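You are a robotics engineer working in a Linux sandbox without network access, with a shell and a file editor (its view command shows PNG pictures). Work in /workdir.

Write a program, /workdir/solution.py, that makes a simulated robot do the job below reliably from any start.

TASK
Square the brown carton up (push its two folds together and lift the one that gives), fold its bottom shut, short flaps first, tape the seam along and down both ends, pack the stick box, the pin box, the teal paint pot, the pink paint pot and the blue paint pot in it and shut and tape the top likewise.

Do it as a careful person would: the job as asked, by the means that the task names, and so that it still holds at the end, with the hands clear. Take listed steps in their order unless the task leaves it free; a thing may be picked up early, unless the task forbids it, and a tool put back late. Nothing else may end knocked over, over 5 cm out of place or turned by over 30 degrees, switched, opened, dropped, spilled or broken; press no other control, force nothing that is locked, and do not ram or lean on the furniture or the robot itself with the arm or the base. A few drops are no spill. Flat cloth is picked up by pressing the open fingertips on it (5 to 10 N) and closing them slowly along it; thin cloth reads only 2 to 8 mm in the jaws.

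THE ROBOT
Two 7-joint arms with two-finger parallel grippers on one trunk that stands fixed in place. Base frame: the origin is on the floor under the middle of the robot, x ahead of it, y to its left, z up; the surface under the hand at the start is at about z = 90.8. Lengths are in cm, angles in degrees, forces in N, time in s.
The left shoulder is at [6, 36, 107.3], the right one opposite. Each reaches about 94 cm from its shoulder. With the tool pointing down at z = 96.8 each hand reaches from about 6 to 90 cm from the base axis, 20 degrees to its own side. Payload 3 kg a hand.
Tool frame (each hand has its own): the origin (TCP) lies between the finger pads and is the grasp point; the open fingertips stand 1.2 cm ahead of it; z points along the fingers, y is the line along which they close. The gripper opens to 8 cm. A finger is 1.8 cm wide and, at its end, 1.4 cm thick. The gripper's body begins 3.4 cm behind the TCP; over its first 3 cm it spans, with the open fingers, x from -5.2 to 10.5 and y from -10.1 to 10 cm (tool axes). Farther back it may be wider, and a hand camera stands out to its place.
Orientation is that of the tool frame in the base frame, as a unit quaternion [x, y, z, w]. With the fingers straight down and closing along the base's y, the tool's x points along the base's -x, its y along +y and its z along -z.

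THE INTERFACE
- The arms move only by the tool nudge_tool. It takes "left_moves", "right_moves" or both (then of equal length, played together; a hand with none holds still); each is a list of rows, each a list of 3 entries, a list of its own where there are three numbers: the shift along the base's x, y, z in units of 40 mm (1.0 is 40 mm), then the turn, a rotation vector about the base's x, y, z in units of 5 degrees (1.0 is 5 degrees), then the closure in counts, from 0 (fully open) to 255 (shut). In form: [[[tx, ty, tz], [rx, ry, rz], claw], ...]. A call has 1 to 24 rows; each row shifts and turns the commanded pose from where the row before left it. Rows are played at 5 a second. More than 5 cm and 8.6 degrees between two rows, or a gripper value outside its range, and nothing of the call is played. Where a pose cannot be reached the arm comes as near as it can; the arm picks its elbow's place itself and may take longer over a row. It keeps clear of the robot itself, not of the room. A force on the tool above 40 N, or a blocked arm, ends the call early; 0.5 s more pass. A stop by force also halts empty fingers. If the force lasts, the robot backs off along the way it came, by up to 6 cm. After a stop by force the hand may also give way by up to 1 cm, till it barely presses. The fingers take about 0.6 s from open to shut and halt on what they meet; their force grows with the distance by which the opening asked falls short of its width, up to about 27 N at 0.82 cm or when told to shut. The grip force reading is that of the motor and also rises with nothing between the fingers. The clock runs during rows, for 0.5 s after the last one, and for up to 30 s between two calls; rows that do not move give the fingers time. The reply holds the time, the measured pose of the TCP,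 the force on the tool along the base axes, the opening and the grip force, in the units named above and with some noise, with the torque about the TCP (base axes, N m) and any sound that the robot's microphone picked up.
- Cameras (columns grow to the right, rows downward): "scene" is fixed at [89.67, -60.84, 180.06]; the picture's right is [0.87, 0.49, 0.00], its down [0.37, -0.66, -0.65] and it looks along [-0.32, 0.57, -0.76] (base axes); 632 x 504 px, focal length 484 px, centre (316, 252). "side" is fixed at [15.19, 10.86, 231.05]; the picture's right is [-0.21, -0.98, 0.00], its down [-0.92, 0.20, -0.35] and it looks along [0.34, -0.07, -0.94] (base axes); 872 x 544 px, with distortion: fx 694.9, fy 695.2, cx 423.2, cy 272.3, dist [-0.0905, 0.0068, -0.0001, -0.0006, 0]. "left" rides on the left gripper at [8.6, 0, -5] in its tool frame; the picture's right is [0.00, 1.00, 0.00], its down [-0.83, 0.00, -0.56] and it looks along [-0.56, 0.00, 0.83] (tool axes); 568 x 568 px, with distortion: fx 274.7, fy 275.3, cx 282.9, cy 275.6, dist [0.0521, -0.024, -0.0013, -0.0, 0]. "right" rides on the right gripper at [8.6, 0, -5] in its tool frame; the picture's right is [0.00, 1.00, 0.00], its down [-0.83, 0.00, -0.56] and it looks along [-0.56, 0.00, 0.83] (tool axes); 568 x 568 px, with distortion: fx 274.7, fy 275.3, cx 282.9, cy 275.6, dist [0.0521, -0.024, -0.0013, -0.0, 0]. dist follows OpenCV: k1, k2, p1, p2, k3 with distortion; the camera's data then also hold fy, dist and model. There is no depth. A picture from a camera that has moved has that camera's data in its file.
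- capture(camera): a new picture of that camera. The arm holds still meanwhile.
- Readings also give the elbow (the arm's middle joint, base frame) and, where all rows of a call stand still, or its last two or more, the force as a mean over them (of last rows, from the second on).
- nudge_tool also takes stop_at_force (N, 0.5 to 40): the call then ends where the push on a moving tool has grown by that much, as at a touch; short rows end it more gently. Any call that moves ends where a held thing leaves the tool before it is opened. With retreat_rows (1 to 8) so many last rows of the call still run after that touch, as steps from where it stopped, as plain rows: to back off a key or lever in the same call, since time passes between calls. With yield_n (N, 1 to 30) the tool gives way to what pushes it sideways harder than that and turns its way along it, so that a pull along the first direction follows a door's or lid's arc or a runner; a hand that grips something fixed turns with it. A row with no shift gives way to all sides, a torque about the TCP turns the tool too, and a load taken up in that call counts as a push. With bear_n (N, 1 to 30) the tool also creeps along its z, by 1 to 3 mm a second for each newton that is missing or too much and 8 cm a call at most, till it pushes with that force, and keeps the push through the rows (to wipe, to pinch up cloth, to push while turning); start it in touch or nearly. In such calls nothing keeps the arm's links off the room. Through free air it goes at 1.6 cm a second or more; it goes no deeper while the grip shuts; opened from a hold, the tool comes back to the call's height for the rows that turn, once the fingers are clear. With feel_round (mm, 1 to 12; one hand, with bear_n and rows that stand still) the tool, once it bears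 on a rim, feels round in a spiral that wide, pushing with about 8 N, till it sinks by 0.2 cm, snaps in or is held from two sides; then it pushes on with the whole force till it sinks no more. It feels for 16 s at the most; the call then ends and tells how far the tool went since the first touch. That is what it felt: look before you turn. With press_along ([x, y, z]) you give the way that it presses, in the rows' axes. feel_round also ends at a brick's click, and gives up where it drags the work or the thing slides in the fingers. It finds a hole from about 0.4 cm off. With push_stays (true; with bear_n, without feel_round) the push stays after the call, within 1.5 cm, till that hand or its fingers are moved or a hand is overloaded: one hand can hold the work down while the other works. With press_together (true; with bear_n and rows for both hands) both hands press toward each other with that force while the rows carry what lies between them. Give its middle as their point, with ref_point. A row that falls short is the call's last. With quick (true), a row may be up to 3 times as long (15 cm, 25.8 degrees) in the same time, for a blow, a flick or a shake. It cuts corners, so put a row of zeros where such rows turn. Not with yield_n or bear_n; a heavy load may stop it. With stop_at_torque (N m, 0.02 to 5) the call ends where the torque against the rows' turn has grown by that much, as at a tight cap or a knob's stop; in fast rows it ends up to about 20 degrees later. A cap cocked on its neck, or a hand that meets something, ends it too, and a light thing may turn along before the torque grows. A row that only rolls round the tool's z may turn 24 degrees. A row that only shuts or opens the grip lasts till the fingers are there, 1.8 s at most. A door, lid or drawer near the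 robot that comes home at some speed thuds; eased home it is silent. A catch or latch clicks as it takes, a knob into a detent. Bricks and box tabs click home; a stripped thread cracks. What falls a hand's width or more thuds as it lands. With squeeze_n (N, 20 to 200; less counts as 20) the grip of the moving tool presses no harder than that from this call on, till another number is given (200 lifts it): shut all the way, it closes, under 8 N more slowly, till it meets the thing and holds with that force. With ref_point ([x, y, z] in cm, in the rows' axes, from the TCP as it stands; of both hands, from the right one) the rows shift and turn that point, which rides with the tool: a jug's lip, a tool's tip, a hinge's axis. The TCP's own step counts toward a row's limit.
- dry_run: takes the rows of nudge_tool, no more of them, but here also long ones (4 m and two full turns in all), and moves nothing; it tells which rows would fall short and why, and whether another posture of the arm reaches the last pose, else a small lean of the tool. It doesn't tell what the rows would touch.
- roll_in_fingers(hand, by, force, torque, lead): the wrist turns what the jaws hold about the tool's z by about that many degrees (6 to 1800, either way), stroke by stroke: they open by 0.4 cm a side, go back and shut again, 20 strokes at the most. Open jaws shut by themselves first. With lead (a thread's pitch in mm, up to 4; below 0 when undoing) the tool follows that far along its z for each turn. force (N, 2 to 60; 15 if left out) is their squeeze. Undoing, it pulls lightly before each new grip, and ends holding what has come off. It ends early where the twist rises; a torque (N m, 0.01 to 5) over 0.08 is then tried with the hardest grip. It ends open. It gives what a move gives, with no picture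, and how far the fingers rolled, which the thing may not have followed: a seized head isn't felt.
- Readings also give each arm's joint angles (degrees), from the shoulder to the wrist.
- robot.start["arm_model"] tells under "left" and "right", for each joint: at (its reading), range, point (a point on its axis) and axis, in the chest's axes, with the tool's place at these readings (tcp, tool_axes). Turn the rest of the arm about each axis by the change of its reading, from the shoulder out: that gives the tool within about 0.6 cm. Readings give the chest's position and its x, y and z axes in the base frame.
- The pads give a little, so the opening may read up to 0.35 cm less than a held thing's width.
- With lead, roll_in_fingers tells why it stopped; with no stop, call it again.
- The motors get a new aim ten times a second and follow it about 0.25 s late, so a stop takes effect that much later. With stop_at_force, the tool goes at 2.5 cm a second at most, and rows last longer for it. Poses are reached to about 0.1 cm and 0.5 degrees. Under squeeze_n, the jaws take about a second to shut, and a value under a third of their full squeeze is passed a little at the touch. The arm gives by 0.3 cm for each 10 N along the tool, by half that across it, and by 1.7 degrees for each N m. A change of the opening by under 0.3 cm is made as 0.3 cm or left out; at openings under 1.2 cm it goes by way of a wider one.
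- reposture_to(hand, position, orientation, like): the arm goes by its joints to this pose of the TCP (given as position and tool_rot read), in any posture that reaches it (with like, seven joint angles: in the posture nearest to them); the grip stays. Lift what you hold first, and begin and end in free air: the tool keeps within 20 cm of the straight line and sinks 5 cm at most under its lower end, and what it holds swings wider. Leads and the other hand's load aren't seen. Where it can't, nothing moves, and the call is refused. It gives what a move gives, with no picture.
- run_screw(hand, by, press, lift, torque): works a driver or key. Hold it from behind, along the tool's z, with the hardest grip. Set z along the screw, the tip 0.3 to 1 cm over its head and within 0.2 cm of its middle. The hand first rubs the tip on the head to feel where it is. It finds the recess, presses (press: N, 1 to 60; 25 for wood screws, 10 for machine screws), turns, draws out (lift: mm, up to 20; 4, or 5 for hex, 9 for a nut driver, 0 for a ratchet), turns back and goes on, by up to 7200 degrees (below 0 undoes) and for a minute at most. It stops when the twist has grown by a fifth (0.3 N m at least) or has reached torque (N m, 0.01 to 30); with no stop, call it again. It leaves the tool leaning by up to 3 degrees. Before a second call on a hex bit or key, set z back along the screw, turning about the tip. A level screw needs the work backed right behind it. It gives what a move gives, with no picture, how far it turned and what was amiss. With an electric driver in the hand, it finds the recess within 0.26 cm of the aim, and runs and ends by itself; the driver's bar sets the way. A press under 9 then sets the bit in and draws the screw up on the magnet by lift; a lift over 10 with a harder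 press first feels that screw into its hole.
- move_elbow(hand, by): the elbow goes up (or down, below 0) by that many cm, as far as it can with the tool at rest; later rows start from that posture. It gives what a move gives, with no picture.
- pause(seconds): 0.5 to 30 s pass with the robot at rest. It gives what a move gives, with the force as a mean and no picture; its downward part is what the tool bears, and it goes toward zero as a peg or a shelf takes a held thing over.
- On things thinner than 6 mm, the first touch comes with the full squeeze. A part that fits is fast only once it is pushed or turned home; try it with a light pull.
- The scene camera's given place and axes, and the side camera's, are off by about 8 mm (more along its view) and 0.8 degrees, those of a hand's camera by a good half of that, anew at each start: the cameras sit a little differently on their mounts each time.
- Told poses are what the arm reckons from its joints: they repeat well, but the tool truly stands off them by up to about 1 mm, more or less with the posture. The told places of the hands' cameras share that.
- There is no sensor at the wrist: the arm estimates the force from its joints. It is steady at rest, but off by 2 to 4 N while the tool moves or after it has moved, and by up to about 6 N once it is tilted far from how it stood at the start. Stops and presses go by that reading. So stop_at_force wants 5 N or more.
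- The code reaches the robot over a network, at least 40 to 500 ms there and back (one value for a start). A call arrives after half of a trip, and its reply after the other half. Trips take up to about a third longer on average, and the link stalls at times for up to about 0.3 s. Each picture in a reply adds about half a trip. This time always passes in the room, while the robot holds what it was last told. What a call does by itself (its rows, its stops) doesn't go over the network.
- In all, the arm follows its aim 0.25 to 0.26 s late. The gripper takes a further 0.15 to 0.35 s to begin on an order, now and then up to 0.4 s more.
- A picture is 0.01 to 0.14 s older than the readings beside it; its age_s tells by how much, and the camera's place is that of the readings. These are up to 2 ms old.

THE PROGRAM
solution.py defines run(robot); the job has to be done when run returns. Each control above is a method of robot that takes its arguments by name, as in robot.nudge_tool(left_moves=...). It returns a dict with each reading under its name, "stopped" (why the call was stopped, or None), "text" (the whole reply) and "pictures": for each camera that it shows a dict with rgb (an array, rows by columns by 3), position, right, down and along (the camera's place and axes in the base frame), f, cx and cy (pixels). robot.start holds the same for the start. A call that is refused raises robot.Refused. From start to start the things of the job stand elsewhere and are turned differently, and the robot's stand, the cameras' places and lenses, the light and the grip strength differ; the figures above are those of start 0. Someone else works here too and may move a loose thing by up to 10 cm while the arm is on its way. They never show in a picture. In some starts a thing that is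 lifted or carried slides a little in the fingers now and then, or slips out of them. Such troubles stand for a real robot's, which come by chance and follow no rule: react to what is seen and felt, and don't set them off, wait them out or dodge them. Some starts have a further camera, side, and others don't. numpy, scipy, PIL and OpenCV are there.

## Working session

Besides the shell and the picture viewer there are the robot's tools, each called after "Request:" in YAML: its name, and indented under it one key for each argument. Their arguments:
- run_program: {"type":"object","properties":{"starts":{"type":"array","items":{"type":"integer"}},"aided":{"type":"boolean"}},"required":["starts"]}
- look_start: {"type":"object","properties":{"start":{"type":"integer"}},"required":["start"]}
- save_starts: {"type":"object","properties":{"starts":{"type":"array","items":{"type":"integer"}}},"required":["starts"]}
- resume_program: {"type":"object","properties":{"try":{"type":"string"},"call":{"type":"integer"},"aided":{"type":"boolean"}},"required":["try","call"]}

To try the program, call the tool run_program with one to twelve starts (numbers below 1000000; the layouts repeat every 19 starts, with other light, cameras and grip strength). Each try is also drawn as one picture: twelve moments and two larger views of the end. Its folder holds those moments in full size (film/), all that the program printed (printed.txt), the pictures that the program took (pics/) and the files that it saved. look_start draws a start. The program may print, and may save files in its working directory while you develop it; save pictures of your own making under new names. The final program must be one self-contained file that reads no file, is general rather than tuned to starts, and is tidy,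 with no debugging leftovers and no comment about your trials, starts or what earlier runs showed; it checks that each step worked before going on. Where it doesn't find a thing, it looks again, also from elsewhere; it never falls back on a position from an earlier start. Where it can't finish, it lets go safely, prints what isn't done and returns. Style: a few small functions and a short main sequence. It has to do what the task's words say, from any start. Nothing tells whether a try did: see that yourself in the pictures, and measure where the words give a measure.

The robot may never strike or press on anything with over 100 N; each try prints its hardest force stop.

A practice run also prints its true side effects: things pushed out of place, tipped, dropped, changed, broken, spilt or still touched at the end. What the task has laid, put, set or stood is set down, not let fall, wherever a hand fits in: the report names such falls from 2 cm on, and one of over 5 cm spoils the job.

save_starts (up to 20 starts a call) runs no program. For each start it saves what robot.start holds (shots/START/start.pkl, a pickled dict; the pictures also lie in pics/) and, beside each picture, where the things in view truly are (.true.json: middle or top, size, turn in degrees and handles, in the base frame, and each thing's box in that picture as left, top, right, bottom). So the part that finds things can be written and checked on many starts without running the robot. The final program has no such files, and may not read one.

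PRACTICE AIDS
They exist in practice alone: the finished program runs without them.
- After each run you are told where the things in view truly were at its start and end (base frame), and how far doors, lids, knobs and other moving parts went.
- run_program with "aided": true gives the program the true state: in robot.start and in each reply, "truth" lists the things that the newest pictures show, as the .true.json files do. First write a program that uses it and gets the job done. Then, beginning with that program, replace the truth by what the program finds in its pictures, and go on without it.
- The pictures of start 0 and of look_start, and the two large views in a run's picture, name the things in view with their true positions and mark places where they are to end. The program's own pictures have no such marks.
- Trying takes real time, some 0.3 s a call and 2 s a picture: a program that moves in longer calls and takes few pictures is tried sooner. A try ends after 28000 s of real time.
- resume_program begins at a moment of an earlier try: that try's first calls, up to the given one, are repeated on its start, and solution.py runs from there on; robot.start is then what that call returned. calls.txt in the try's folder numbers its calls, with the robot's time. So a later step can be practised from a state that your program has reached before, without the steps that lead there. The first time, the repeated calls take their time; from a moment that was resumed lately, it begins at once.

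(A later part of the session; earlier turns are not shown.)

```bash
cd /workdir && cat dev/core.py dev/see.py
```

```text
"""Erects a flat carton, tapes its bottom, packs five things in it and tapes its top.

Lengths are in cm, angles in degrees, forces in N. A pose is a pair (position, rotation matrix).
"""
from itertools import product

import cv2
import numpy as np
from scipy.optimize import least_squares, minimize
from scipy.spatial.transform import Rotation

HANDS = ("left", "right")
SIDE = {"left": 1, "right": -1}
X, Y, Z = np.eye(3)


class Failed(Exception):
    """A step did not work."""


class Moved(Failed):
    """A thing has been moved, or has left the fingers."""


# ---------------------------------------------------------------- geometry

def vec(*values):
    return np.array(values, float)


def sin(angle):
    return np.sin(np.radians(angle))


def cos(angle):
    return np.cos(np.radians(angle))


def norm(v):
    return np.linalg.norm(v, axis=-1)


def rot(axis, angle):
    return cv2.Rodrigues(np.asarray(axis, float) * np.radians(angle) / norm(axis))[0]


def turn_between(start, end):
    return Rotation.from_matrix(end @ start.T).as_rotvec(degrees=True)


def tool(along, camera):
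    """The tool's rotation, given the way its fingers point and the side its camera is on."""
    z = along / norm(along)
    y = np.cross(z, camera)
    y /= norm(y)
    return np.column_stack([np.cross(y, z), y, z])


def leaning(azimuth, lean):
    """The tool pointing down with its camera toward an azimuth, then tipped so that the camera comes on top."""
    return rot(Z, azimuth) @ rot(Y, -lean) @ tool(-Z, X)


def lifted(pose, by):
    return pose[0] + by * Z, pose[1]


def between(start, end, step, turn):
    """Poses from start (left out) to end, at most `step` and `turn` apart."""
    shift, twist = end[0] - start[0], turn_between(start[1], end[1])
    n = int(np.ceil(max(norm(shift) / step, norm(twist) / turn, 1) - 1e-6))
    return [(start[0] + shift * k, Rotation.from_rotvec(twist * k, degrees=True).as_matrix() @ start[1])
            for k in np.arange(1, n + 1) / n]


class Site:
    """A frame that stands upright at a place, turned by a yaw."""

    def __init__(self, at, yaw):
        self.at, self.yaw, self.axes = vec(*at), yaw, rot(Z, yaw)

    def world(self, points):
        return self.at + np.asarray(points, float) @ self.axes.T

    def local(self, points):
        return (np.asarray(points, float) - self.at) @ self.axes

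    def moved(self, shift, turn=0):
        return Site(self.world(shift), self.yaw + turn)

    def toward(self, other, share):
        return Site(self.at + (other.at - self.at) * share, self.yaw + (other.yaw - self.yaw) * share)

    def pose(self, point, rotation, tip=(0, 0, 0)):
        """The pose that brings the tool's point `tip` to a point of this frame."""
        return self.world(point - rotation @ vec(*tip)), self.axes @ rotation


# ---------------------------------------------------------------- arms

class Arm:
    """The kinematics of one arm, for choosing postures and testing reach."""

    def __init__(self, model, chest):
        self.model, self.chest = model, vec(*chest)
        self.low, self.high = np.array(model["range"], float).T + [[4], [-4]]
        self.low[3] = 28
        self.shoulder = self.forward(model["at"])[2][1]

    def forward(self, joints):
        rotation, shift, points, axes = np.eye(3), self.chest, [], []
        for axis, point, angle, zero in zip(self.model["axis"], self.model["point"], joints, self.model["at"]):
            points.append(rotation @ point + shift)
            axes.append(rotation @ axis)
            rotation = rotation @ rot(axis, angle - zero)
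            shift = points[-1] - rotation @ point
        return (rotation @ self.model["tcp"] + shift, rotation @ np.transpose(self.model["tool_axes"]),
                np.array(points), np.array(axes))

    def inverse(self, joints, pose, elbow=None):
        """The joints near the given ones that reach the pose, or None; `elbow` fixes the third joint."""
        for _ in range(40):
            tcp, rotation, points, axes = self.forward(joints)
            slope = np.vstack([np.cross(axes, tcp - points).T, 20 * axes.T])
            error = np.r_[pose[0] - tcp, 20 * np.radians(turn_between(rotation, pose[1]))]
            if elbow is not None:
                slope = np.vstack([slope, 20 * np.eye(7)[2]])
                error = np.r_[error, 20 * np.radians(elbow - joints[2])]
            if norm(error) < 0.05:
                return joints
            step = np.degrees(slope.T @ np.linalg.solve(slope @ slope.T + np.eye(len(error)), error))
            joints = np.clip(joints + step * min(1, 25 / abs(step).max()), self.low, self.high)
        return None

    def follow(self, joints, way):
        """The joints along a way of poses, or None where it can't be followed."""
        trail = [joints]
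        for start, end in zip(way, way[1:]):
            for pose in between(start, end, 5, 12):
                trail.append(self.inverse(trail[-1], pose))
                if trail[-1] is None:
                    return None
        return np.array(trail)

    def spans(self, pose):
        """A quick test of whether the wrist would be within the arm's length."""
        offset = (self.shoulder - pose[0]) @ pose[1]
        return np.hypot(norm(offset[:2]) - 8.8, offset[2] + 21) < 70.5

    def leftmost(self, joints, counter):
        """How far the forearm, or the elbow once it is well ahead of the trunk, reaches past the counter's left end."""
        tcp, rotation, points, axes = self.forward(joints)
        elbow = counter.local(points[3])
        forearm = counter.local([points[5], points[5] - 7.5 * axes[5], tcp - 22 * rotation[:, 2]])
        return max(elbow[1] + 11.5 + min(0, elbow[0] + 30), forearm[:, 1].max() + 6)

    def posture(self, way, counter):
        """The joints at a way's first pose from which it can be followed, tucked in so as to stay off the wall.

        Also tells how far the arm then reaches past the counter's end; that is infinite where the way can't be followed.
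        """
        best = None, np.inf
        for elbow in (0, -20, -40, -60, 20):
            for forearm, wrist in product((0, -100, 100), (-45, -150, 60)):
                joints = self.inverse(vec(20 - elbow / 2, 10, elbow, 100, forearm, 70, wrist), way[0], elbow)
                trail = None if joints is None else self.follow(joints, way)
                if trail is not None:
                    sway = max(self.leftmost(step, counter) for step in trail)
                    best = min(best, (joints, sway), key=lambda option: option[1])
                    break
            if best[1] < -2:
                break
        return best


class Rig:
    """The robot, moved by absolute poses."""

    def __init__(self, robot):
        self.robot, self.reply = robot, robot.start
        self.arm = {h: Arm(robot.start["arm_model"][h], robot.start["chest position"]) for h in HANDS}
        self.aim = {h: self.pose(h) for h in HANDS}
        self.opening = {h: 8.0 for h in HANDS}
        self.counter = None

    def pose(self, hand):
        return vec(*self.reply[hand + "_position"]), Rotation.from_quat(self.reply[hand + "_tool_rot"]).as_matrix()

    def force(self, hand):
        return vec(*self.reply[hand + "_contact_force"])

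    def width(self, hand):
        return self.reply[hand + "_gripper_width"]

    def move(self, step=4.0, turn=8.0, touch=None, **ways):
        """Leads one or both hands through lists of poses. With `touch`, tells whether that force stopped them."""
        rows = {h: [] for h in ways}
        for poses in zip(*ways.values()):
            n = max(len(between(self.aim[h], pose, step, turn)) for h, pose in zip(ways, poses))
            for h, pose in zip(ways, poses):
                shift, twist = pose[0] - self.aim[h][0], turn_between(self.aim[h][1], pose[1])
                rows[h] += [[list(shift / n / 4), list(twist / n / 5), round(255 * (1 - self.opening[h] / 8))]] * n
                self.aim[h] = pose
        options = {"stop_at_force": touch} if touch else {}
        for first in range(0, max(map(len, rows.values())), 24):
            self.reply = self.robot.nudge_tool(**{h + "_moves": rows[h][first:first + 24] for h in ways}, **options)
            why = self.reply["stopped"] or "".join(str(v) for k, v in self.reply.items() if "reach" in k)
            if why:
                self.aim.update({h: self.pose(h) for h in ways})
                if "left the tool" in why:
                    raise Moved(why)
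                if touch and self.reply["stopped"]:
                    return True
                raise Failed("the arm was stopped: " + why)
        return False

    def both(self, pairs, **options):
        self.move(left=[pair[0] for pair in pairs], right=[pair[1] for pair in pairs], **options)

    def shift(self, hand, by, **options):
        return self.move(**{hand: [(self.aim[hand][0] + by, self.aim[hand][1])]}, **options)

    def press(self, hand, force):
        """Presses down until the hand bears about this force."""
        for _ in range(8):
            missing = force - self.force(hand)[2]
            if missing < 1.5:
                break
            self.shift(hand, -Z * min(0.5, missing / 22))

    def grip(self, **openings):
        self.opening.update(openings)
        self.move(**{h: [self.aim[h]] * 5 for h in openings})

    def can_follow(self, hand, way):
        return all(map(self.arm[hand].spans, way)) and self.arm[hand].posture(way, self.counter)[1] < -0.5

    def ready_both(self, pairs):
        for i, hand in enumerate(HANDS):
            self.ready(hand, [pair[i] for pair in pairs])

    def pinch(self, *hands):
        """Shuts the hands on card."""
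        self.grip(**dict.fromkeys(hands, 0))
        if not all(0.15 < self.width(hand) < 0.6 for hand in hands):
            raise Failed("a flap isn't in the fingers")

    def ready(self, hand, way):
        """Goes through free air to a way's first pose, in a posture that suits the whole way."""
        joints = self.arm[hand].posture(way, self.counter)[0]
        if joints is None:
            raise Failed(f"the {hand} hand can't reach {way[-1][0].round()}")
        self.reply = self.robot.reposture_to(hand=hand, position=list(way[0][0]), like=list(joints),
                                             orientation=list(Rotation.from_matrix(way[0][1]).as_quat()))
        self.aim[hand] = way[0]
        if self.reply["stopped"]:
            self.aim[hand] = self.pose(hand)
            raise (Moved if "left the tool" in self.reply["stopped"] else Failed)(self.reply["stopped"])



# ---------------------------------------------------------------- seeing

# Hue, its tolerance and the least saturation, in the plane of log(red / green) and log(blue / green).
COLOURS = {"carton": (306, 22, 0.17), "tape": (299, 14, 0.56), "tape gun": (133, 20, 0.27),
           "stick box": (282, 17, 0.5), "pin box": (213, 19, 0.22),
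           "teal paint pot": (176, 16, 0.35), "pink paint pot": (40, 25, 0.5), "blue paint pot": (110, 16, 0.3)}


def tints(picture):
    light = np.log(cv2.GaussianBlur(picture["rgb"].astype(np.float32), (0, 0), 0.8) + 6)
    return light[..., ::2] - light[..., 1:2]


def white_of(picture):
    """The tint of the bright surfaces in a picture."""
    usable, blue = picture["rgb"].max(-1) < 250, picture["rgb"][..., 2]
    return np.median(tints(picture)[usable & (blue >= np.percentile(blue[usable], 60))], axis=0)


class View:
    """A picture with its camera. `mount` corrects the camera's told place by a shift and a small turn."""

    def __init__(self, camera, picture, white, mount):
        self.camera, self.mount, self.tint = camera, mount, tints(picture) - white
        self.light = picture["rgb"][..., 1] / np.float32(np.percentile(picture["rgb"][..., 1], 85))
        self.at, self.axes = picture["position"], np.column_stack([picture[k] for k in ("right", "down", "along")])
        self.focal, self.centre = vec(picture["f"], picture.get("fy", picture["f"])), vec(picture["cx"], picture["cy"])
        self.bend = picture.get("dist", np.zeros(5))

    def local(self, points, mount=None):
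        shift, turn = np.split(self.mount if mount is None else mount, 2)
        seen = (points - self.at) @ self.axes
        return seen + shift + np.cross(np.radians(turn), seen)

    def pixels(self, seen):
        flat = seen[..., :2] / np.maximum(seen[..., 2:], 1)
        square, skew = np.minimum((flat ** 2).sum(-1, keepdims=True), 2.2), self.bend[3:1:-1]
        swell = 1 + self.bend[0] * square + self.bend[1] * square ** 2 + 2 * (flat @ skew)[..., None]
        return (flat * swell + skew * square) * self.focal + self.centre

    def shows(self, pixels):
        """Which pixels are in the picture and not behind the camera's own hand."""
        flat = (pixels - self.centre) / self.focal
        hidden = (flat[..., 1] > 0.78) | (flat[..., 1] > 0.26) & (abs(flat[..., 0]) > 0.3)
        return ((pixels > 3) & (pixels < vec(*self.light.shape[::-1]) - 4)).all(-1) & ~(hidden & (self.camera in HANDS))

    def likeness(self, colour):
        """A picture that is positive where this one has the colour."""
        hue, tolerance, saturation = COLOURS[colour]
        along, across = np.moveaxis(self.tint @ np.float32(rot(Z, hue)[:2, :2]), -1, 0)
        return np.minimum(along - saturation, along - abs(across) * cos(tolerance) / sin(tolerance)).astype(np.float32)

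    def blobs(self, colour, height):
        """Where the largest bright patches of a colour would lie at this height."""
        mask = cv2.morphologyEx(np.uint8((self.likeness(colour) > 0) & (self.light > 0.3 * (colour == "carton"))),
                                cv2.MORPH_OPEN, np.ones((3, 3)))
        _, _, stats, centres = cv2.connectedComponentsWithStats(mask)
        chosen = [i for i in np.argsort(-stats[1:, 4])[:3] + 1 if stats[i, 4] > 60]
        rays = np.c_[(centres[chosen] - self.centre) / self.focal, np.ones(len(chosen))] @ self.axes.T
        return [self.at + ray * (height - self.at[2]) / ray[2] for ray in rays if ray[2] < -0.3]


def sample(image, pixels):
    return cv2.remap(image, np.float32(pixels), None, cv2.INTER_LINEAR, borderMode=cv2.BORDER_REPLICATE)


def outline(view, parts):
    """Points along the visible outline of convex parts, as weights of their corners, and their outward normals."""
    corners = view.pixels(np.concatenate(parts))
    cover, unit, weights, normals, first = np.zeros_like(view.light), np.eye(len(corners)), [], [], 0
    for part in parts:
        hull = first + cv2.convexHull(np.float32(corners[first:first + len(part)]), returnPoints=False).ravel()
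        cv2.fillConvexPoly(cover, np.int32(corners[hull].round()), 1)
        first += len(part)
        for a, b in zip(hull, np.roll(hull, -1)):
            side = corners[b] - corners[a]
            n = min(int(norm(side) / 5 + 0.7), 100)
            weights += [unit[a] + (unit[b] - unit[a]) * (k + 0.5) / n for k in range(n)]
            normals += [vec(side[1], -side[0]) / max(norm(side), 1)] * n
    weights, normals = np.reshape(weights, (-1, len(corners))), np.reshape(normals, (-1, 2))
    beside = view.pixels(weights @ np.concatenate(parts)) + 2 * normals
    keep = view.shows(beside)
    keep[keep] = cover[tuple(np.int32(beside[keep].round()).T[::-1])] == 0
    return weights[keep], normals[keep]


def edge_gaps(view, likeness, parts, reach):
    """Seeks the colour's edge within `reach` of the outline; gives a function of the parts: their gaps from it in pixels."""
    weights, normals = outline(view, parts)
    if not len(weights):
        return lambda parts: []
    seen = weights @ np.concatenate(parts)
    span = 3 + int(reach * view.focal[0] / max(seen[:, 2].mean(), 10))
    steps = np.arange(-span, span, 0.5) + 0.25
    inside = sample(likeness, view.pixels(seen)[:, None] + steps[:, None] * normals[:, None]) > 0
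    offsets = np.where(inside[:, :-1] & ~inside[:, 1:], steps[:-1] + 0.25, 500)
    marks = (view.pixels(seen) * normals).sum(1) + offsets[np.arange(len(seen)), abs(offsets).argmin(1)]
    return lambda parts: (view.pixels(weights @ np.concatenate(parts)) * normals).sum(1) - marks


def fit(views, colour, shape, guess, spread, reaches=(4, 3, 2, 1, 0.4, 0.2)):
    """Tunes the numbers of shape(numbers, view), from a guess good to about `spread`, till its outline is on the colour's edge.

    Also gives the share of the outline that is.
    """
    numbers, likenesses = vec(*guess), [view.likeness(colour) for view in views]
    for reach in reaches:
        gaps = [edge_gaps(view, likeness, shape(numbers, view), reach) for view, likeness in zip(views, likenesses)]

        def misfit(numbers):
            return np.concatenate([gap(shape(numbers, view)) for view, gap in zip(views, gaps)])
        errors = misfit(numbers)
        if len(errors) < 12:
            return numbers, 0
        slopes = np.transpose([misfit(numbers + step / 100) - errors for step in np.diag(spread)]) * 100
        step = np.zeros(len(numbers))
        for _ in range(6):
            weighted = slopes.T / (1 + ((errors + slopes @ step) / (1 + 4 * reach)) ** 2) ** 2
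            step = -np.linalg.solve(weighted @ slopes + 4 * np.eye(len(step)), weighted @ errors + 4 * (numbers - guess) / spread)
        numbers = numbers + step * spread
    return numbers, np.mean(abs(misfit(numbers)) < 2.2)


# ---------------------------------------------------------------- shapes

SIZES = {"blue paint pot": (4.8, 4.8, 4), "teal paint pot": (4.8, 4.8, 4), "pink paint pot": (4.8, 4.8, 4),
         "pin box": (8.5, 5, 3.6), "stick box": (15.5, 4.5, 2.8)}


def lattice(xs, ys, zs):
    return np.array(list(product(xs, ys, zs)), float)


def disc(x, y, radius, heights):
    return np.array([(x + radius * cos(angle), y + radius * sin(angle), z) for angle in range(0, 360, 15) for z in heights])


SHAPES = {name: [disc(0, 0, 2.4, (3, 4)) if "pot" in name else lattice((-0.5, 0.5), (-0.5, 0.5), (0, 1)) * size]
          for name, size in SIZES.items()}
SHAPES["tape gun"] = [lattice((-5.6, 6.9), (-0.8, 0.8), (1.4, 4.4)), disc(12.9, 2.85, 3.55, [5.5])]


def panels(upper, lower, corner=90):
    """The carton's walls and flaps about its middle, the seam along y; each end's (short, long) flaps are folded by angles."""
    parts = []
    for side, long in product((0, 180), (0, 1)):
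        at, turn, width, height = (8.5 * vec(sin(corner), -cos(corner), 0), 0, 12, 5.05) if long else (12 * Y, corner, 8.5, 4.7)
        flap = lattice((0, 0.35), (0.35 - width, width - 0.35), (0, 8.55))
        pieces = [lattice((0, 0.35), (-width, width), (-height, height))]
        pieces += [(flap @ rot(Y, folds[long]) + height * Z) * [1, 1, end] for end, folds in ((1, upper), (-1, lower))]
        parts += [Site([0, 0, 0], side).moved(at, turn).world(piece) for piece in pieces]
    return np.array(parts)


def lying(corner):
    """The carton lying on a long wall, about the middle of that wall."""
    return (panels((0, 0), (0, 0), corner) + [0.35 + 8.5 * sin(corner), -8.5 * cos(corner), 0]) @ rot(Y, 90)


SHAPES["carton"] = lying(2)
BLOCKS = {name: [((0, 0, 0), size)] for name, size in SIZES.items()}
BLOCKS["tape gun"] = [((1, 0, 0), (13.5, 2.4, 4.5)), ((13, 2.7, 0), (9.5, 10.4, 5.8)), ((21, -2, 0), (8, 5.5, 5.6))]
BLOCKS["carton"] = [((0, -8.5, 0), (27.2, 41, 1.3))]


def footprint(site, size):
    return site.world(lattice(*(np.linspace(-side / 2, side / 2, int(side / 2) + 2) for side in size[:2]), [0]))


def room(points, solids):
    """The least distance of the points from upright blocks, each given as (site, size)."""
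    gaps = [norm(np.maximum(abs(site.local(points)) - vec(*size) * [0.5, 0.5, 1], 0)).min() for site, size in solids]
    return min(gaps, default=np.inf)


HAND_BODY = np.vstack([lattice((-2.1, 2.1), np.linspace(-10, 10, 9), (-3.4, -10.5)),
                       lattice((-5.2, 8.2, 11), (-1.7, 1.7), (-4.3, -8.2)), lattice((-5, 5), (-5, 5), (-15, -20, -26))])


def hand_points(pose, opening):
    jaw = opening / 2
    points = np.vstack([lattice((-0.9, 0.9), (-jaw - 1.4, -jaw, jaw, jaw + 1.4), [1.2]),
                        lattice((-1, 1), (-jaw - 2.2, jaw + 2.2), [-0.6]), HAND_BODY])
    return pose[0] + points @ pose[1].T


# ---------------------------------------------------------------- the bench

def find_counter(views, top, least):
    """The counter's front left corner, where it meets the wall; that lies left of the point `least`."""
    def contrast(site, line, inward):
        steps = [0] * 10
        for view in views:
            pixels = view.pixels(view.local(site.world([line + inward, line - inward])))
            inner, outer = sample(view.light, pixels)[:, view.shows(pixels).all(0)] + 0.05
            steps += list(np.log(inner / outer))
        return np.percentile(steps, (35, 55, 75)).mean()
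    front = max((Site([x, 0, top], yaw) for x in range(40, 72) for yaw in np.arange(-18, 18.1, 1.2)),
                key=lambda site: contrast(site, lattice([0], range(-50, 40, 3), [0]), X))
    return max((front.moved(y * Y) for y in front.local(least)[1] + np.arange(0, 30, 0.5)),
               key=lambda site: contrast(site, lattice(range(2, 50), [0], [0]), -0.8 * Y))


class Bench:
    """What the cameras have shown of the things on the counter."""

    def __init__(self, rig):
        self.rig, self.top, self.things, self.fixed = rig, rig.arm["left"].shoulder[2] - 16, {}, []
        self.white, self.mount = {}, {camera: np.zeros(6) for camera in rig.reply["pictures"]}
        self.station, self.foot, self.upright, self.corner, self.flaps = None, None, False, 90, (0, 0)

    def view(self, camera):
        picture = self.rig.robot.capture(camera=camera)["pictures"][camera]
        return View(camera, picture, self.white.setdefault(camera, white_of(picture)), self.mount[camera])

    def solids(self, *but):
        return self.fixed + [(site.moved(at), size) for name, site in self.things.items() if name not in but
                             for at, size in BLOCKS[name]]

    def find(self, name, views):
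        """Notes where a thing lies, and tells whether the views show it."""
        parts, corners = SHAPES[name], np.concatenate(SHAPES[name])
        middle = (corners.min(0) + corners.max(0)) / 2
        seeds, points = [self.things[name]] if name in self.things else [], []
        for point in (point for view in views for point in view.blobs(name, self.top + middle[2])):
            if 35 < point[0] < 112 and abs(point[1]) < 75 and all(norm(point - other) > 2.5 for other in points):
                points.append(point)
                seeds += [Site(point, yaw).moved(-middle) for yaw in ([0] if "pot" in name else (0, 30, -30, 60, -60, 90))]
        best = None, 0.55
        for seed in seeds:
            def shape(numbers, view):
                return [view.local(Site([*numbers[:2], self.top], numbers[2]).world(part)) for part in parts]
            showing = [view for view in views if view.shows(view.pixels(view.local(seed.world(middle))))]
            if showing and best[1] < 0.72:
                best = max(best, fit(showing, name, shape, vec(*seed.at[:2], seed.yaw), vec(8, 8, 40)), key=lambda f: f[1])
        if best[0] is not None:
            self.things[name] = Site([*best[0][:2], self.top], best[0][2])
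        V(self,name,best)
        return best[0] is not None

    def calibrate(self, views, doubt):
        """Finds how the hands' cameras sit from views of the flat carton, and the counter's height if that is in doubt."""
        def shape(numbers, view):
            mount = numbers[4:].reshape(2, 6)[HANDS.index(view.camera)]
            return view.local(Site(numbers[:3], numbers[3]).world(SHAPES["carton"]), mount)
        flat = self.things["carton"]
        numbers, _ = fit(views, "carton", shape, np.r_[flat.at[:2], self.top, flat.yaw, np.zeros(12)],
                         vec(5, 5, doubt, 10, *[0.4, 0.4, 0.6, 0.4, 0.4, 0.4] * 2))
        self.top = numbers[2]
        self.mount["left"][:], self.mount["right"][:] = numbers[4:].reshape(2, 6)

    def rim(self):
        """The standing carton's frame at the height where its upper long flaps begin."""
        return self.foot.moved((10.5 if self.upright else 18.6) * Z)

    def find_carton(self, foot, flaps):
        """Notes where the carton stands, how square it is and how its upper flaps are folded, given what is expected."""
        def shape(numbers, view):
            middle = Site([*numbers[:2], self.rim().at[2] - 5.05], numbers[2])
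            return view.local(middle.world(panels(numbers[4:], [90 * self.upright] * 2, numbers[3])))
        self.foot, views, best = foot, [self.view(hand) for hand in HANDS], (None, 0.42)
        for shift in lattice((0, -7, 7), (0, -7, 7), (0, -20, 20)):
            if best[1] < 0.6:
                guess = np.r_[shift + [*foot.at[:2], foot.yaw], 90, flaps]
                best = max(best, fit(views, "carton", shape, guess, vec(8, 8, 20, 4, 12, 12)), key=lambda f: f[1])
        if best[0] is None:
            raise Failed("the carton doesn't stand as it should")
        self.foot, self.corner, self.flaps = Site([*best[0][:2], self.top], best[0][2]), best[0][3], best[0][4:]
        V(self,'standing',best)

    def confirm(self, name, hands):
        """Looks at a thing again just before it is touched."""
        before, views = self.things[name], [self.view(hand) for hand in hands]
        if not self.find(name, views):
            raise Moved(f"the {name} isn't where it was")
        now = self.things[name]
        if norm(now.at - before.at) > 1.5 or "pot" not in name and abs(now.yaw - before.yaw) > 6:
            raise Moved(f"the {name} has been moved")
        return now


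def rest(rig, bench, *hands):
    """Lifts the hands out of the way, to where their cameras see the carton."""
    for hand in hands or HANDS:
        place = bench.station.at + [-7, 18 * SIDE[hand], 38]
        rig.opening[hand] = 8
        rig.shift(hand, Z / 4)
        rig.ready(hand, [(place, leaning(135 * SIDE[hand], -12))])


def look_round(rig, bench, lookouts):
    views = []
    for x, y, z, azimuth, lean in lookouts:
        rig.both([[(vec(x, y * SIDE[hand], bench.top + z), leaning(azimuth * SIDE[hand], lean)) for hand in HANDS]] * 3)
        views += [bench.view(hand) for hand in HANDS]
    return views


def find_all(rig, bench, names, views):
    """Finds the named things, with further looks from other places for those that the views don't show."""
    for lookout in ((62, 20, 36, 200, -12), (64, 24, 32, 170, -22), (58, 16, 38, 150, -12), None):
        names = [name for name in names if not bench.find(name, views)]
        if not names:
            return
        views = look_round(rig, bench, [lookout]) if lookout else []
    raise Failed("can't see the " + ", the ".join(names))


def feel_counter(rig, bench):
    """The counter's height, by a touch of the right hand on a bare spot between the things."""
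    flat = bench.things["carton"]
    spots = [spot for spot in flat.world(lattice(range(-18, 13, 3), range(-38, 24, 3), [0]))
             if rig.counter.local(spot)[0] > 3 and rig.arm["right"].spans((spot + 18 * Z, AWAY))]
    poses = [(spot + 1.23 * Z, leaning(azimuth, 0)) for spot in spots for azimuth in (-90, -135, -180)]
    pose = max(poses, key=lambda pose: room(hand_points(pose, 0), bench.solids()) - abs(pose[0][1] + 20) / 15)
    rig.opening["right"] = 0
    rig.move(right=[lifted(pose, 14), lifted(pose, 1.8)], step=3)
    rig.shift("right", -3.6 * Z, step=0.1, touch=6)
    height = rig.pose("right")[0][2] - 1.23
    P(rig,'felt %.2f (%.2f) at %s'%(height,bench.top,pose[0].round()))
    rig.move(right=[lifted(pose, 16)], step=3)
    if abs(height - bench.top) > 1.2:
        raise Failed("the counter isn't felt where it is seen")
    return height


def survey(rig, bench):
    """Finds the counter and all that is on it, and picks the station where the carton is to stand."""
    views = look_round(rig, bench, [(56, 24, 37, 180, -10), (64, 18, 35, 90, 0), (64, 16, 33, 5, 0), (56, 22, 37, 150, 0)])
    find_all(rig, bench, ["carton"], views[:4])
    bench.calibrate(views, 3)
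    find_all(rig, bench, SHAPES, views)
    rig.counter = find_counter(views, bench.top, max((site.at for site in bench.things.values()), key=Y.dot) + 3 * Y)
    bench.top = feel_counter(rig, bench)
    bench.calibrate(views, 0.02)
    for name in SHAPES:
        bench.things[name].at[2] = bench.top
        bench.find(name, views)
    middle = rig.counter.local(bench.things["carton"].world(-8.5 * Y))[1]
    ground = rig.counter.local(np.concatenate([footprint(*solid) for solid in bench.solids("tape gun")]))
    free_depth = max(38, ground[abs(ground[:, 1] - middle) < 24, 0].max() + 4)
    bench.fixed = [(rig.counter.moved([free_depth + 15, middle, 0]), (30, 48, 20))]  # the instruction card
    y = np.clip(bench.things["tape gun"].at[1] + 34, -4, 4)
    edge = rig.counter.world((y - rig.counter.at[1]) * Y)[0]
    bench.station = Site([np.clip(edge + 14, 66, 69), y, bench.top], 0)
```

```bash
cd /workdir && cat dev/erect.py dev/steps.py
```

```text
# ---------------------------------------------------------------- erecting

AWAY = leaning(0, 0)


def tube_site(flat):
    """Where the opened carton is to lie so that both hands can take its flaps."""
    x, y, z = flat.world(-9.5 * Y)
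    return Site([np.clip(x, 68, 72), np.clip(y, -9, 6), z], np.clip(y / 2, -4, 3))


def squaring_way(flat, fold=-30.2, height=0.8):
    """Both hands' poses as the right one lifts its fold toward the left one, while they slide the carton to the tube's site."""
    def pair(angle, tilt=15):
        site = flat.toward(tube_site(flat).moved(0.6 * Y), np.interp(angle, (20, 47), (0, 1)))
        lean, closing = np.clip(angle - 45, 5, 32), 17 * (cos(2) - cos(angle)) - np.interp(angle, (15, 50), (0, 0.7))
        return (site.pose(vec(-2, 12.7, 1.8 * sin(lean) + 0.3 * (angle > 20) - 0.08),
                          rot(X, -lean) @ tool(-Z, Y), tip=(-0.9, 0, 1.23)),
                site.pose(vec(-2, fold + closing, height + 17 * (sin(angle) - sin(2))),
                          rot(X, tilt) @ tool(-Z, -X), tip=(0, -4, 1.23)))
    return [pair(angle) for angle in (2, *range(5, 86, 5))] + [pair(85, tilt) for tilt in (7, -1)]


def flap_pinches(site, pitch=0, lift=0, shear=0, back=0):
    """Both hands' poses on the short bottom flaps of the open tube, which is pitched up from lying and sheared."""
    middle = (13.55 * sin(pitch) + 8.85 * cos(pitch) + lift) * Z
    return [site.pose(middle + rot(Y, pitch) @ [-11 - back, side * (12 * cos(shear) + 0.2), 1.15 + side * 12 * sin(shear)],
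                      rot(Y, pitch) @ tool(X, Z)) for side in (1, -1)]


def standing_way(tube, foot):
    """Both hands' poses as they come to the flaps, turn the tube bottom up, bend it past square and stand it."""
    way = [flap_pinches(tube, 0, 11, back=8), flap_pinches(tube, back=6), flap_pinches(tube), flap_pinches(tube, 0, 7)]
    way += [flap_pinches(tube.toward(foot.moved(-3 * X), k), 60 * k, 7) for k in np.arange(1, 7) / 6]
    way += [flap_pinches(foot.moved(-3 * X), 60, 7, 47 * (1 - abs(k))) for k in np.linspace(-0.8, 1, 10)]
    return way + [flap_pinches(foot, 89, 1), flap_pinches(foot, 89, -0.2)]


def square_up(rig, bench, height):
    """Pushes the folds together and lifts the right one; the right hand ends holding the open tube down."""
    def squeeze():
        return (rig.force("left") - rig.force("right")) @ flat.axes[:, 1]
    way = squaring_way(bench.things["carton"])
    rig.ready_both([[lifted(pose, 15) for pose in way[0]], *way[::2]])
    flat = bench.confirm("carton", HANDS)
    start = squaring_way(flat, height=height)[0]
    rig.opening.update(left=0, right=8)
    rig.both([[lifted(pose, 1) for pose in start]], step=1.5)
    rig.both([start, squaring_way(flat, -28, height)[0]], step=0.3)
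    for fold in np.arange(-27.6, -25.5, 0.2):
        way = squaring_way(flat, fold, height)
        rig.both(way[:1])
        if squeeze() > 23:
            break
    P(rig,'pushed %.1f'%fold)
    rig.both(way[1:5], step=0.6)
    P(rig,'20')
    if squeeze() < 9:
        raise Failed("the carton's fold didn't rise")
    rig.both(way[5:10], step=0.6, turn=2)
    P(rig,'45')
    rig.both(way[10:], step=0.6, turn=2)
    rig.press("right", 9)
    P(rig,'square')


def stand_up(rig, bench):
    """Takes the open tube by its short bottom flaps and stands it bottom up at the station."""
    tube = tube_site(bench.things["carton"])
    rig.move(left=[(rig.aim["left"][0] + shift, rig.aim["left"][1]) for shift in ([0, 2.5, 5], [-8, 6, 22])], step=2)
    rig.opening["left"] = 6.5
    rig.ready("left", [pair[0] for pair in standing_way(tube, bench.station)])
    numbers, share = fit([bench.view("left")], "carton",
                         lambda numbers, view: view.local(Site([*numbers[:2], bench.top], numbers[2]).world(lying(numbers[3]))),
                         vec(*tube.at[:2], tube.yaw, 90), vec(3, 3, 6, 6))
    P(rig,f'tube {numbers.round(1)} {share:.2f} {tube.at}')
    if share < 0.4 or abs(numbers[3] - 90) > 12:
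        raise Failed("the carton didn't open")
    tube = Site([*numbers[:2], bench.top], numbers[2]).moved(-10 * cos(numbers[3]) * Y)
    way = standing_way(tube, bench.station)
    rig.move(left=[pair[0] for pair in way[1:3]], step=2)
    rig.pinch("left")
    rig.move(right=[(rig.aim["right"][0] + shift, rig.aim["right"][1]) for shift in ([0, -1, 3], [-7, -7, 8])], step=2)
    rig.opening["right"] = 6.5
    rig.ready("right", [pair[1] for pair in way])
    rig.move(right=[pair[1] for pair in way[1:3]], step=2)
    rig.pinch("right")
    P(rig,'pinched')
    rig.both(way[3:-1], step=1.5, turn=5)
    rig.both(way[-1:], step=0.3)
    rig.grip(left=6, right=6)
    rig.both([flap_pinches(bench.station, 89, back=6), flap_pinches(bench.station, 75, back=12)], step=2)
    del bench.things["carton"]
    rest(rig, bench)
    bench.find_carton(bench.station, (0, 0))


# ---------------------------------------------------------------- folding

def fold_short_flaps(rig, bench):
    """Bends both short flaps far in at once, so that they stay down."""
    def tips(y, z):
        return [bench.rim().pose(vec(0, side * y, z - 0.35), rot(X, -15 * side) @ AWAY, tip=(0, 4.7 * side, 0.5))
                for side in (1, -1)]

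    def on_flaps(angle):
        radius = np.interp(angle, (30, 70), (6, 4))
        return tips(12 - radius * sin(angle) + 1.2 * cos(angle), radius * cos(angle) + 1.2 * sin(angle))
    way = [on_flaps(angle) for angle in range(0, 136, 15)]
    rig.ready_both([tips(17, 16), tips(15, 6), *way])
    rig.both([tips(15, 6)], step=2)
    rig.both(way, step=0.6)
    P(rig,'creased')
    rig.both([*way[:3:-1], tips(15, 11), tips(17, 16)], step=1)
    rest(rig, bench)
    bench.find_carton(bench.foot, (68, bench.flaps[1]))
    if bench.flaps[0] < 45:
        raise Failed("the short flaps don't stay down")


def turn_carton(rig, rim, goal, flare=0):
    """Takes the long flaps by their top edges, bends them out by `flare` and slides the carton to a new place and yaw."""
    def pinches(site, bend=0, back=0):
        grips = rot(X, -30) @ tool(-Z, Y), rot(X, -15) @ tool(-Z, -Y)
        return [site.pose(vec(8.67 * side, y, 0) + rot(Y, bend * side) @ (7 * Z), rot(Y, bend * side) @ grip, tip=(0, 0, back))
                for side, y, grip in zip((1, -1), (8, -1), grips)]
    way = [pinches(rim), pinches(rim, flare / 2), pinches(rim, flare), pinches(rim, flare / 2)]
    way += [pinches(Site(rim.at + (goal.at - rim.at) * k, rim.yaw + (goal.yaw - rim.yaw) * k), flare / 4)
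            for k in np.linspace(0, 1, 17)]
    for i, hand in enumerate(HANDS):
        rig.ready(hand, [pair[i] for pair in [pinches(rim, 0, 8)] + way])
    rig.opening.update(left=7, right=7)
    rig.both(way[:1], step=1.5)
    rig.grip(left=0, right=0)
    P(rig,'pinched')
    rig.both(way[1:3], turn=5); P(rig,'flared')
    rig.both(way[3:], turn=5)
    P(rig,'turned')
    rig.grip(left=5, right=5)
    rig.both([pinches(goal, flare / 4, 5)], step=1.5)


def fold_long_flaps(rig, rim):
    """Folds the long flaps over the short ones; the left hand ends holding both down."""
    def pinch(angle, y=-9.7):
        fold = rot(Y, -angle)
        return rim.pose(vec(8.5, y, 0) + fold @ [0.17, 0, 7], fold @ tool(Y, Z))

    def holding(x, z):
        return rim.pose(vec(x, 0, z), rot(Y, -30) @ AWAY, tip=(-0.9, 0, 1.2))

    def pushing(x, z, edge=0.9):
        return rim.pose(vec(x, -1, z), rot(Y, -30) @ AWAY, tip=(edge, 0, 1.2))

    def on_flap(angle, radius):
        return -8.5 + radius * sin(angle) - 0.35 * cos(angle), radius * cos(angle) + 0.35 * sin(angle)

    def astride(x, z, lean=10):
        return rim.pose(vec(x, -0.5, z), rot(X, lean) @ tool(-Z, -Y), tip=(0, 4, 1.2))

    rig.ready("right", [pinch(0, -19), pinch(0), pinch(61), pinch(61, -17)])
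    rig.ready("left", [holding(0, 12), holding(1, 0)])
    rig.opening.update(left=8, right=5)
    rig.both([(holding(1, 4), pinch(0, -15))], step=2)
    rig.both([(holding(1, -0.5), pinch(0))], step=0.8)
    rig.grip(right=0)
    P(rig,'held')
    rig.move(right=[pinch(a) for a in range(5, 46, 5)], turn=3)
    P(rig,45)
    rig.move(left=[holding(0, 8), holding(-2, 11)], step=1.2)
    rig.move(right=[pinch(a) for a in (50, 55, 61)], turn=3)
    P(rig,61)
    rig.move(left=[pushing(-11, 11), pushing(-10.5, 6.5)])
    for As in ((0,10,20),(30,40),(50,60),(70,80,88)):
        rig.move(left=[pushing(*on_flap(a, np.interp(a,[50,70],[6.5,5])), np.interp(a, [50, 70], [0.9, -0.9])) for a in As], step=0.7)
        P(rig,As[-1])
    rig.move(left=[pushing(*on_flap(50, 6.5)), pushing(-8, 8), pushing(-8, 10)], step=1.5)
    P(rig,'up')
    rig.move(left=[astride(-9, 9), astride(-7, 5.5)])
    rig.move(left=[astride(*on_flap(a, 5)) for a in (35, 48, 61)], step=0.7)
    P(rig,'astride')
    rig.grip(right=1.25)
    rig.move(right=[pinch(61, -17)], step=1.5)
    P(rig,'out')
    rig.shift("right", vec(-3, -16, 6))
    rig.move(left=[astride(-4, 1.7, 15), astride(-4, 1.4, 24)], step=0.7, turn=3)
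    P(rig,'low')
    rig.move(left=[astride(-4, 0.2, 24)], step=0.3)
    rig.press("left", 18)
    P(rig,'down')


# ---------------------------------------------------------------- taping

GUN_LEAN = 17
GUN_HOLD = vec(4.4, 0, 0)
ROLLER = vec(23.4, -3.25, 0)
GUN_GRIP = rot(Y, -GUN_LEAN) @ tool(-Z, -X)


def roller_at(lid, y, z, tilt, x=0):
    return lid.pose(vec(x, y, z), rot(X, tilt) @ rot(Y, 90) @ GUN_GRIP, tip=(ROLLER - GUN_HOLD) @ GUN_GRIP)


def tape(rig, lid, gun):
    at = lambda y, z, t, x=0: roller_at(lid, y, z, t, x + 1)
    above = lambda z, x=0: gun.pose(GUN_HOLD + [x, 0, z], GUN_GRIP)
    hanging = above(36, -8)[0], at(0, 0, 20)[1]
    rig.ready("right", [above(14), above(0), above(14, -4), hanging, at(15.5, 3, 22)])
    rig.opening["right"] = 5.5
    rig.move(right=[above(6), above(0)], step=1.5)
    rig.grip(right=0)
    rig.move(right=[above(3), above(14, -4), hanging], step=2, turn=4)
    P(rig,'hanging'); G(rig)
    rig.move(right=[at(15.5, 3, 22, 14), at(15.5, 3, 22)], step=2, turn=4)
    P(rig,'over'); G(rig); snap(rig,'left'); snap(rig,'right')
    rig.move(right=[at(15.5, -6.5, 15)], step=1.5)
    rig.move(right=[at(12, -6.5, 15)], step=0.4)
    P(rig,'wall'); G(rig)
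    rig.move(right=[at(12, -0.5, 20)], step=0.4)
    P(rig,'up'); G(rig)
    rig.move(right=[at(12.9, -0.1, 22), at(13, 0.6, 22), at(12.9, 1.7, 22), at(11.5, 1.7, 22)], step=0.4)
    P(rig,'edge'); G(rig)
    rig.move(right=[at(11.5, 0.9, 22)], step=0.3)
    P(rig,'top'); G(rig)
    rig.move(right=[at(6, 0.9, 8)], step=0.5)
    P(rig,'top6'); G(rig); snap(rig,'left')
    beside = lambda x, z: lid.pose(vec(x, -1, z), rot(Y, -58) @ AWAY, tip=(-0.9, 0, 1.2))
    rig.shift("left", vec(-2, 3, 4), step=1)
    rig.move(left=[beside(-12, 7), beside(-6.5, 1.5)])
    rig.move(left=[beside(-6.5, -0.3)], step=0.3)
    rig.press("left", 16)
    P(rig,'beside')
    rig.move(right=[at(0, 0.7, 25)], step=0.6, turn=2); P(rig,'top0')
    rig.move(right=[at(-8, 0.3, 45)], step=0.6, turn=2); P(rig,'top-8')
    rig.move(right=[at(-12.3, 0.1, 55)], step=0.6, turn=2)
    P(rig,'top-12'); G(rig)
    rig.move(right=[at(-13.6, 0.2, 58), at(-12.7, -0.8, 60)], step=0.4)
    P(rig,'edge')
    rig.move(right=[at(-12.5, -3.5, 60)], step=0.4); P(rig,'down')
    rig.move(right=[at(-12.5, -7, 60)], step=0.4); P(rig,'down'); G(rig)
    for a in (48,42,37):
        rig.move(right=[at(-13, -7, a)], turn=2)
        P(rig,a)
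    rig.move(right=[at(-17, -6, 37), at(-19, 0, 20, 10)], step=1.5)
    rig.shift("left", vec(-2, 5, 8), step=2)
    rig.move(right=[hanging, above(14, -4), above(3)], step=2, turn=4); G(rig)
    rig.move(right=[above(0)], step=0.4); P(rig,'laid'); G(rig)
    rig.grip(right=5)
    rig.move(right=[above(14)], step=2); print(T_(rig,'blue tape gun'))


# ---------------------------------------------------------------- turning over

def turn_over(rig, foot):
    """Takes the carton between both hands by its long walls and stands it on its other end."""
    def hands(angle, height, gap=-0.45):
        lean = 10 * cos(angle)
        return [foot.pose(vec(side * (8.85 + gap + 0.9 * abs(sin(lean))), 0, height),
                          rot(X, -angle) @ rot(Y, -side * lean) @ tool(-side * X, -Z), tip=(0, 0, 1.2)) for side in (-1, 1)]
    way = [hands(angle, 19.5) for angle in range(0, 181, 6)]
    leave = [hands(180, 7.5, 1), hands(180, 10, 2.5), hands(180, 26, 2.5)]
    for i, hand in enumerate(HANDS):
        rig.ready(hand, [pair[i] for pair in [hands(0, 34, 2), hands(0, 11.5, 2)] + way + leave])
    rig.opening.update(left=8, right=8)
    rig.both([hands(0, 11.5, 2)], step=2)
    rig.both([hands(0, 11.5)], step=0.4); P(rig,'squeeze')
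    rig.both(way[:16], step=1.5); P(rig,'tipped')
    rig.both(way[16:] + [hands(180, 8.5)], step=1.5); P(rig,'over')
    rig.both([hands(180, 7.4)], step=0.3); P(rig,'set')
    rig.both(leave, step=1.5); P(rig,'free')
```

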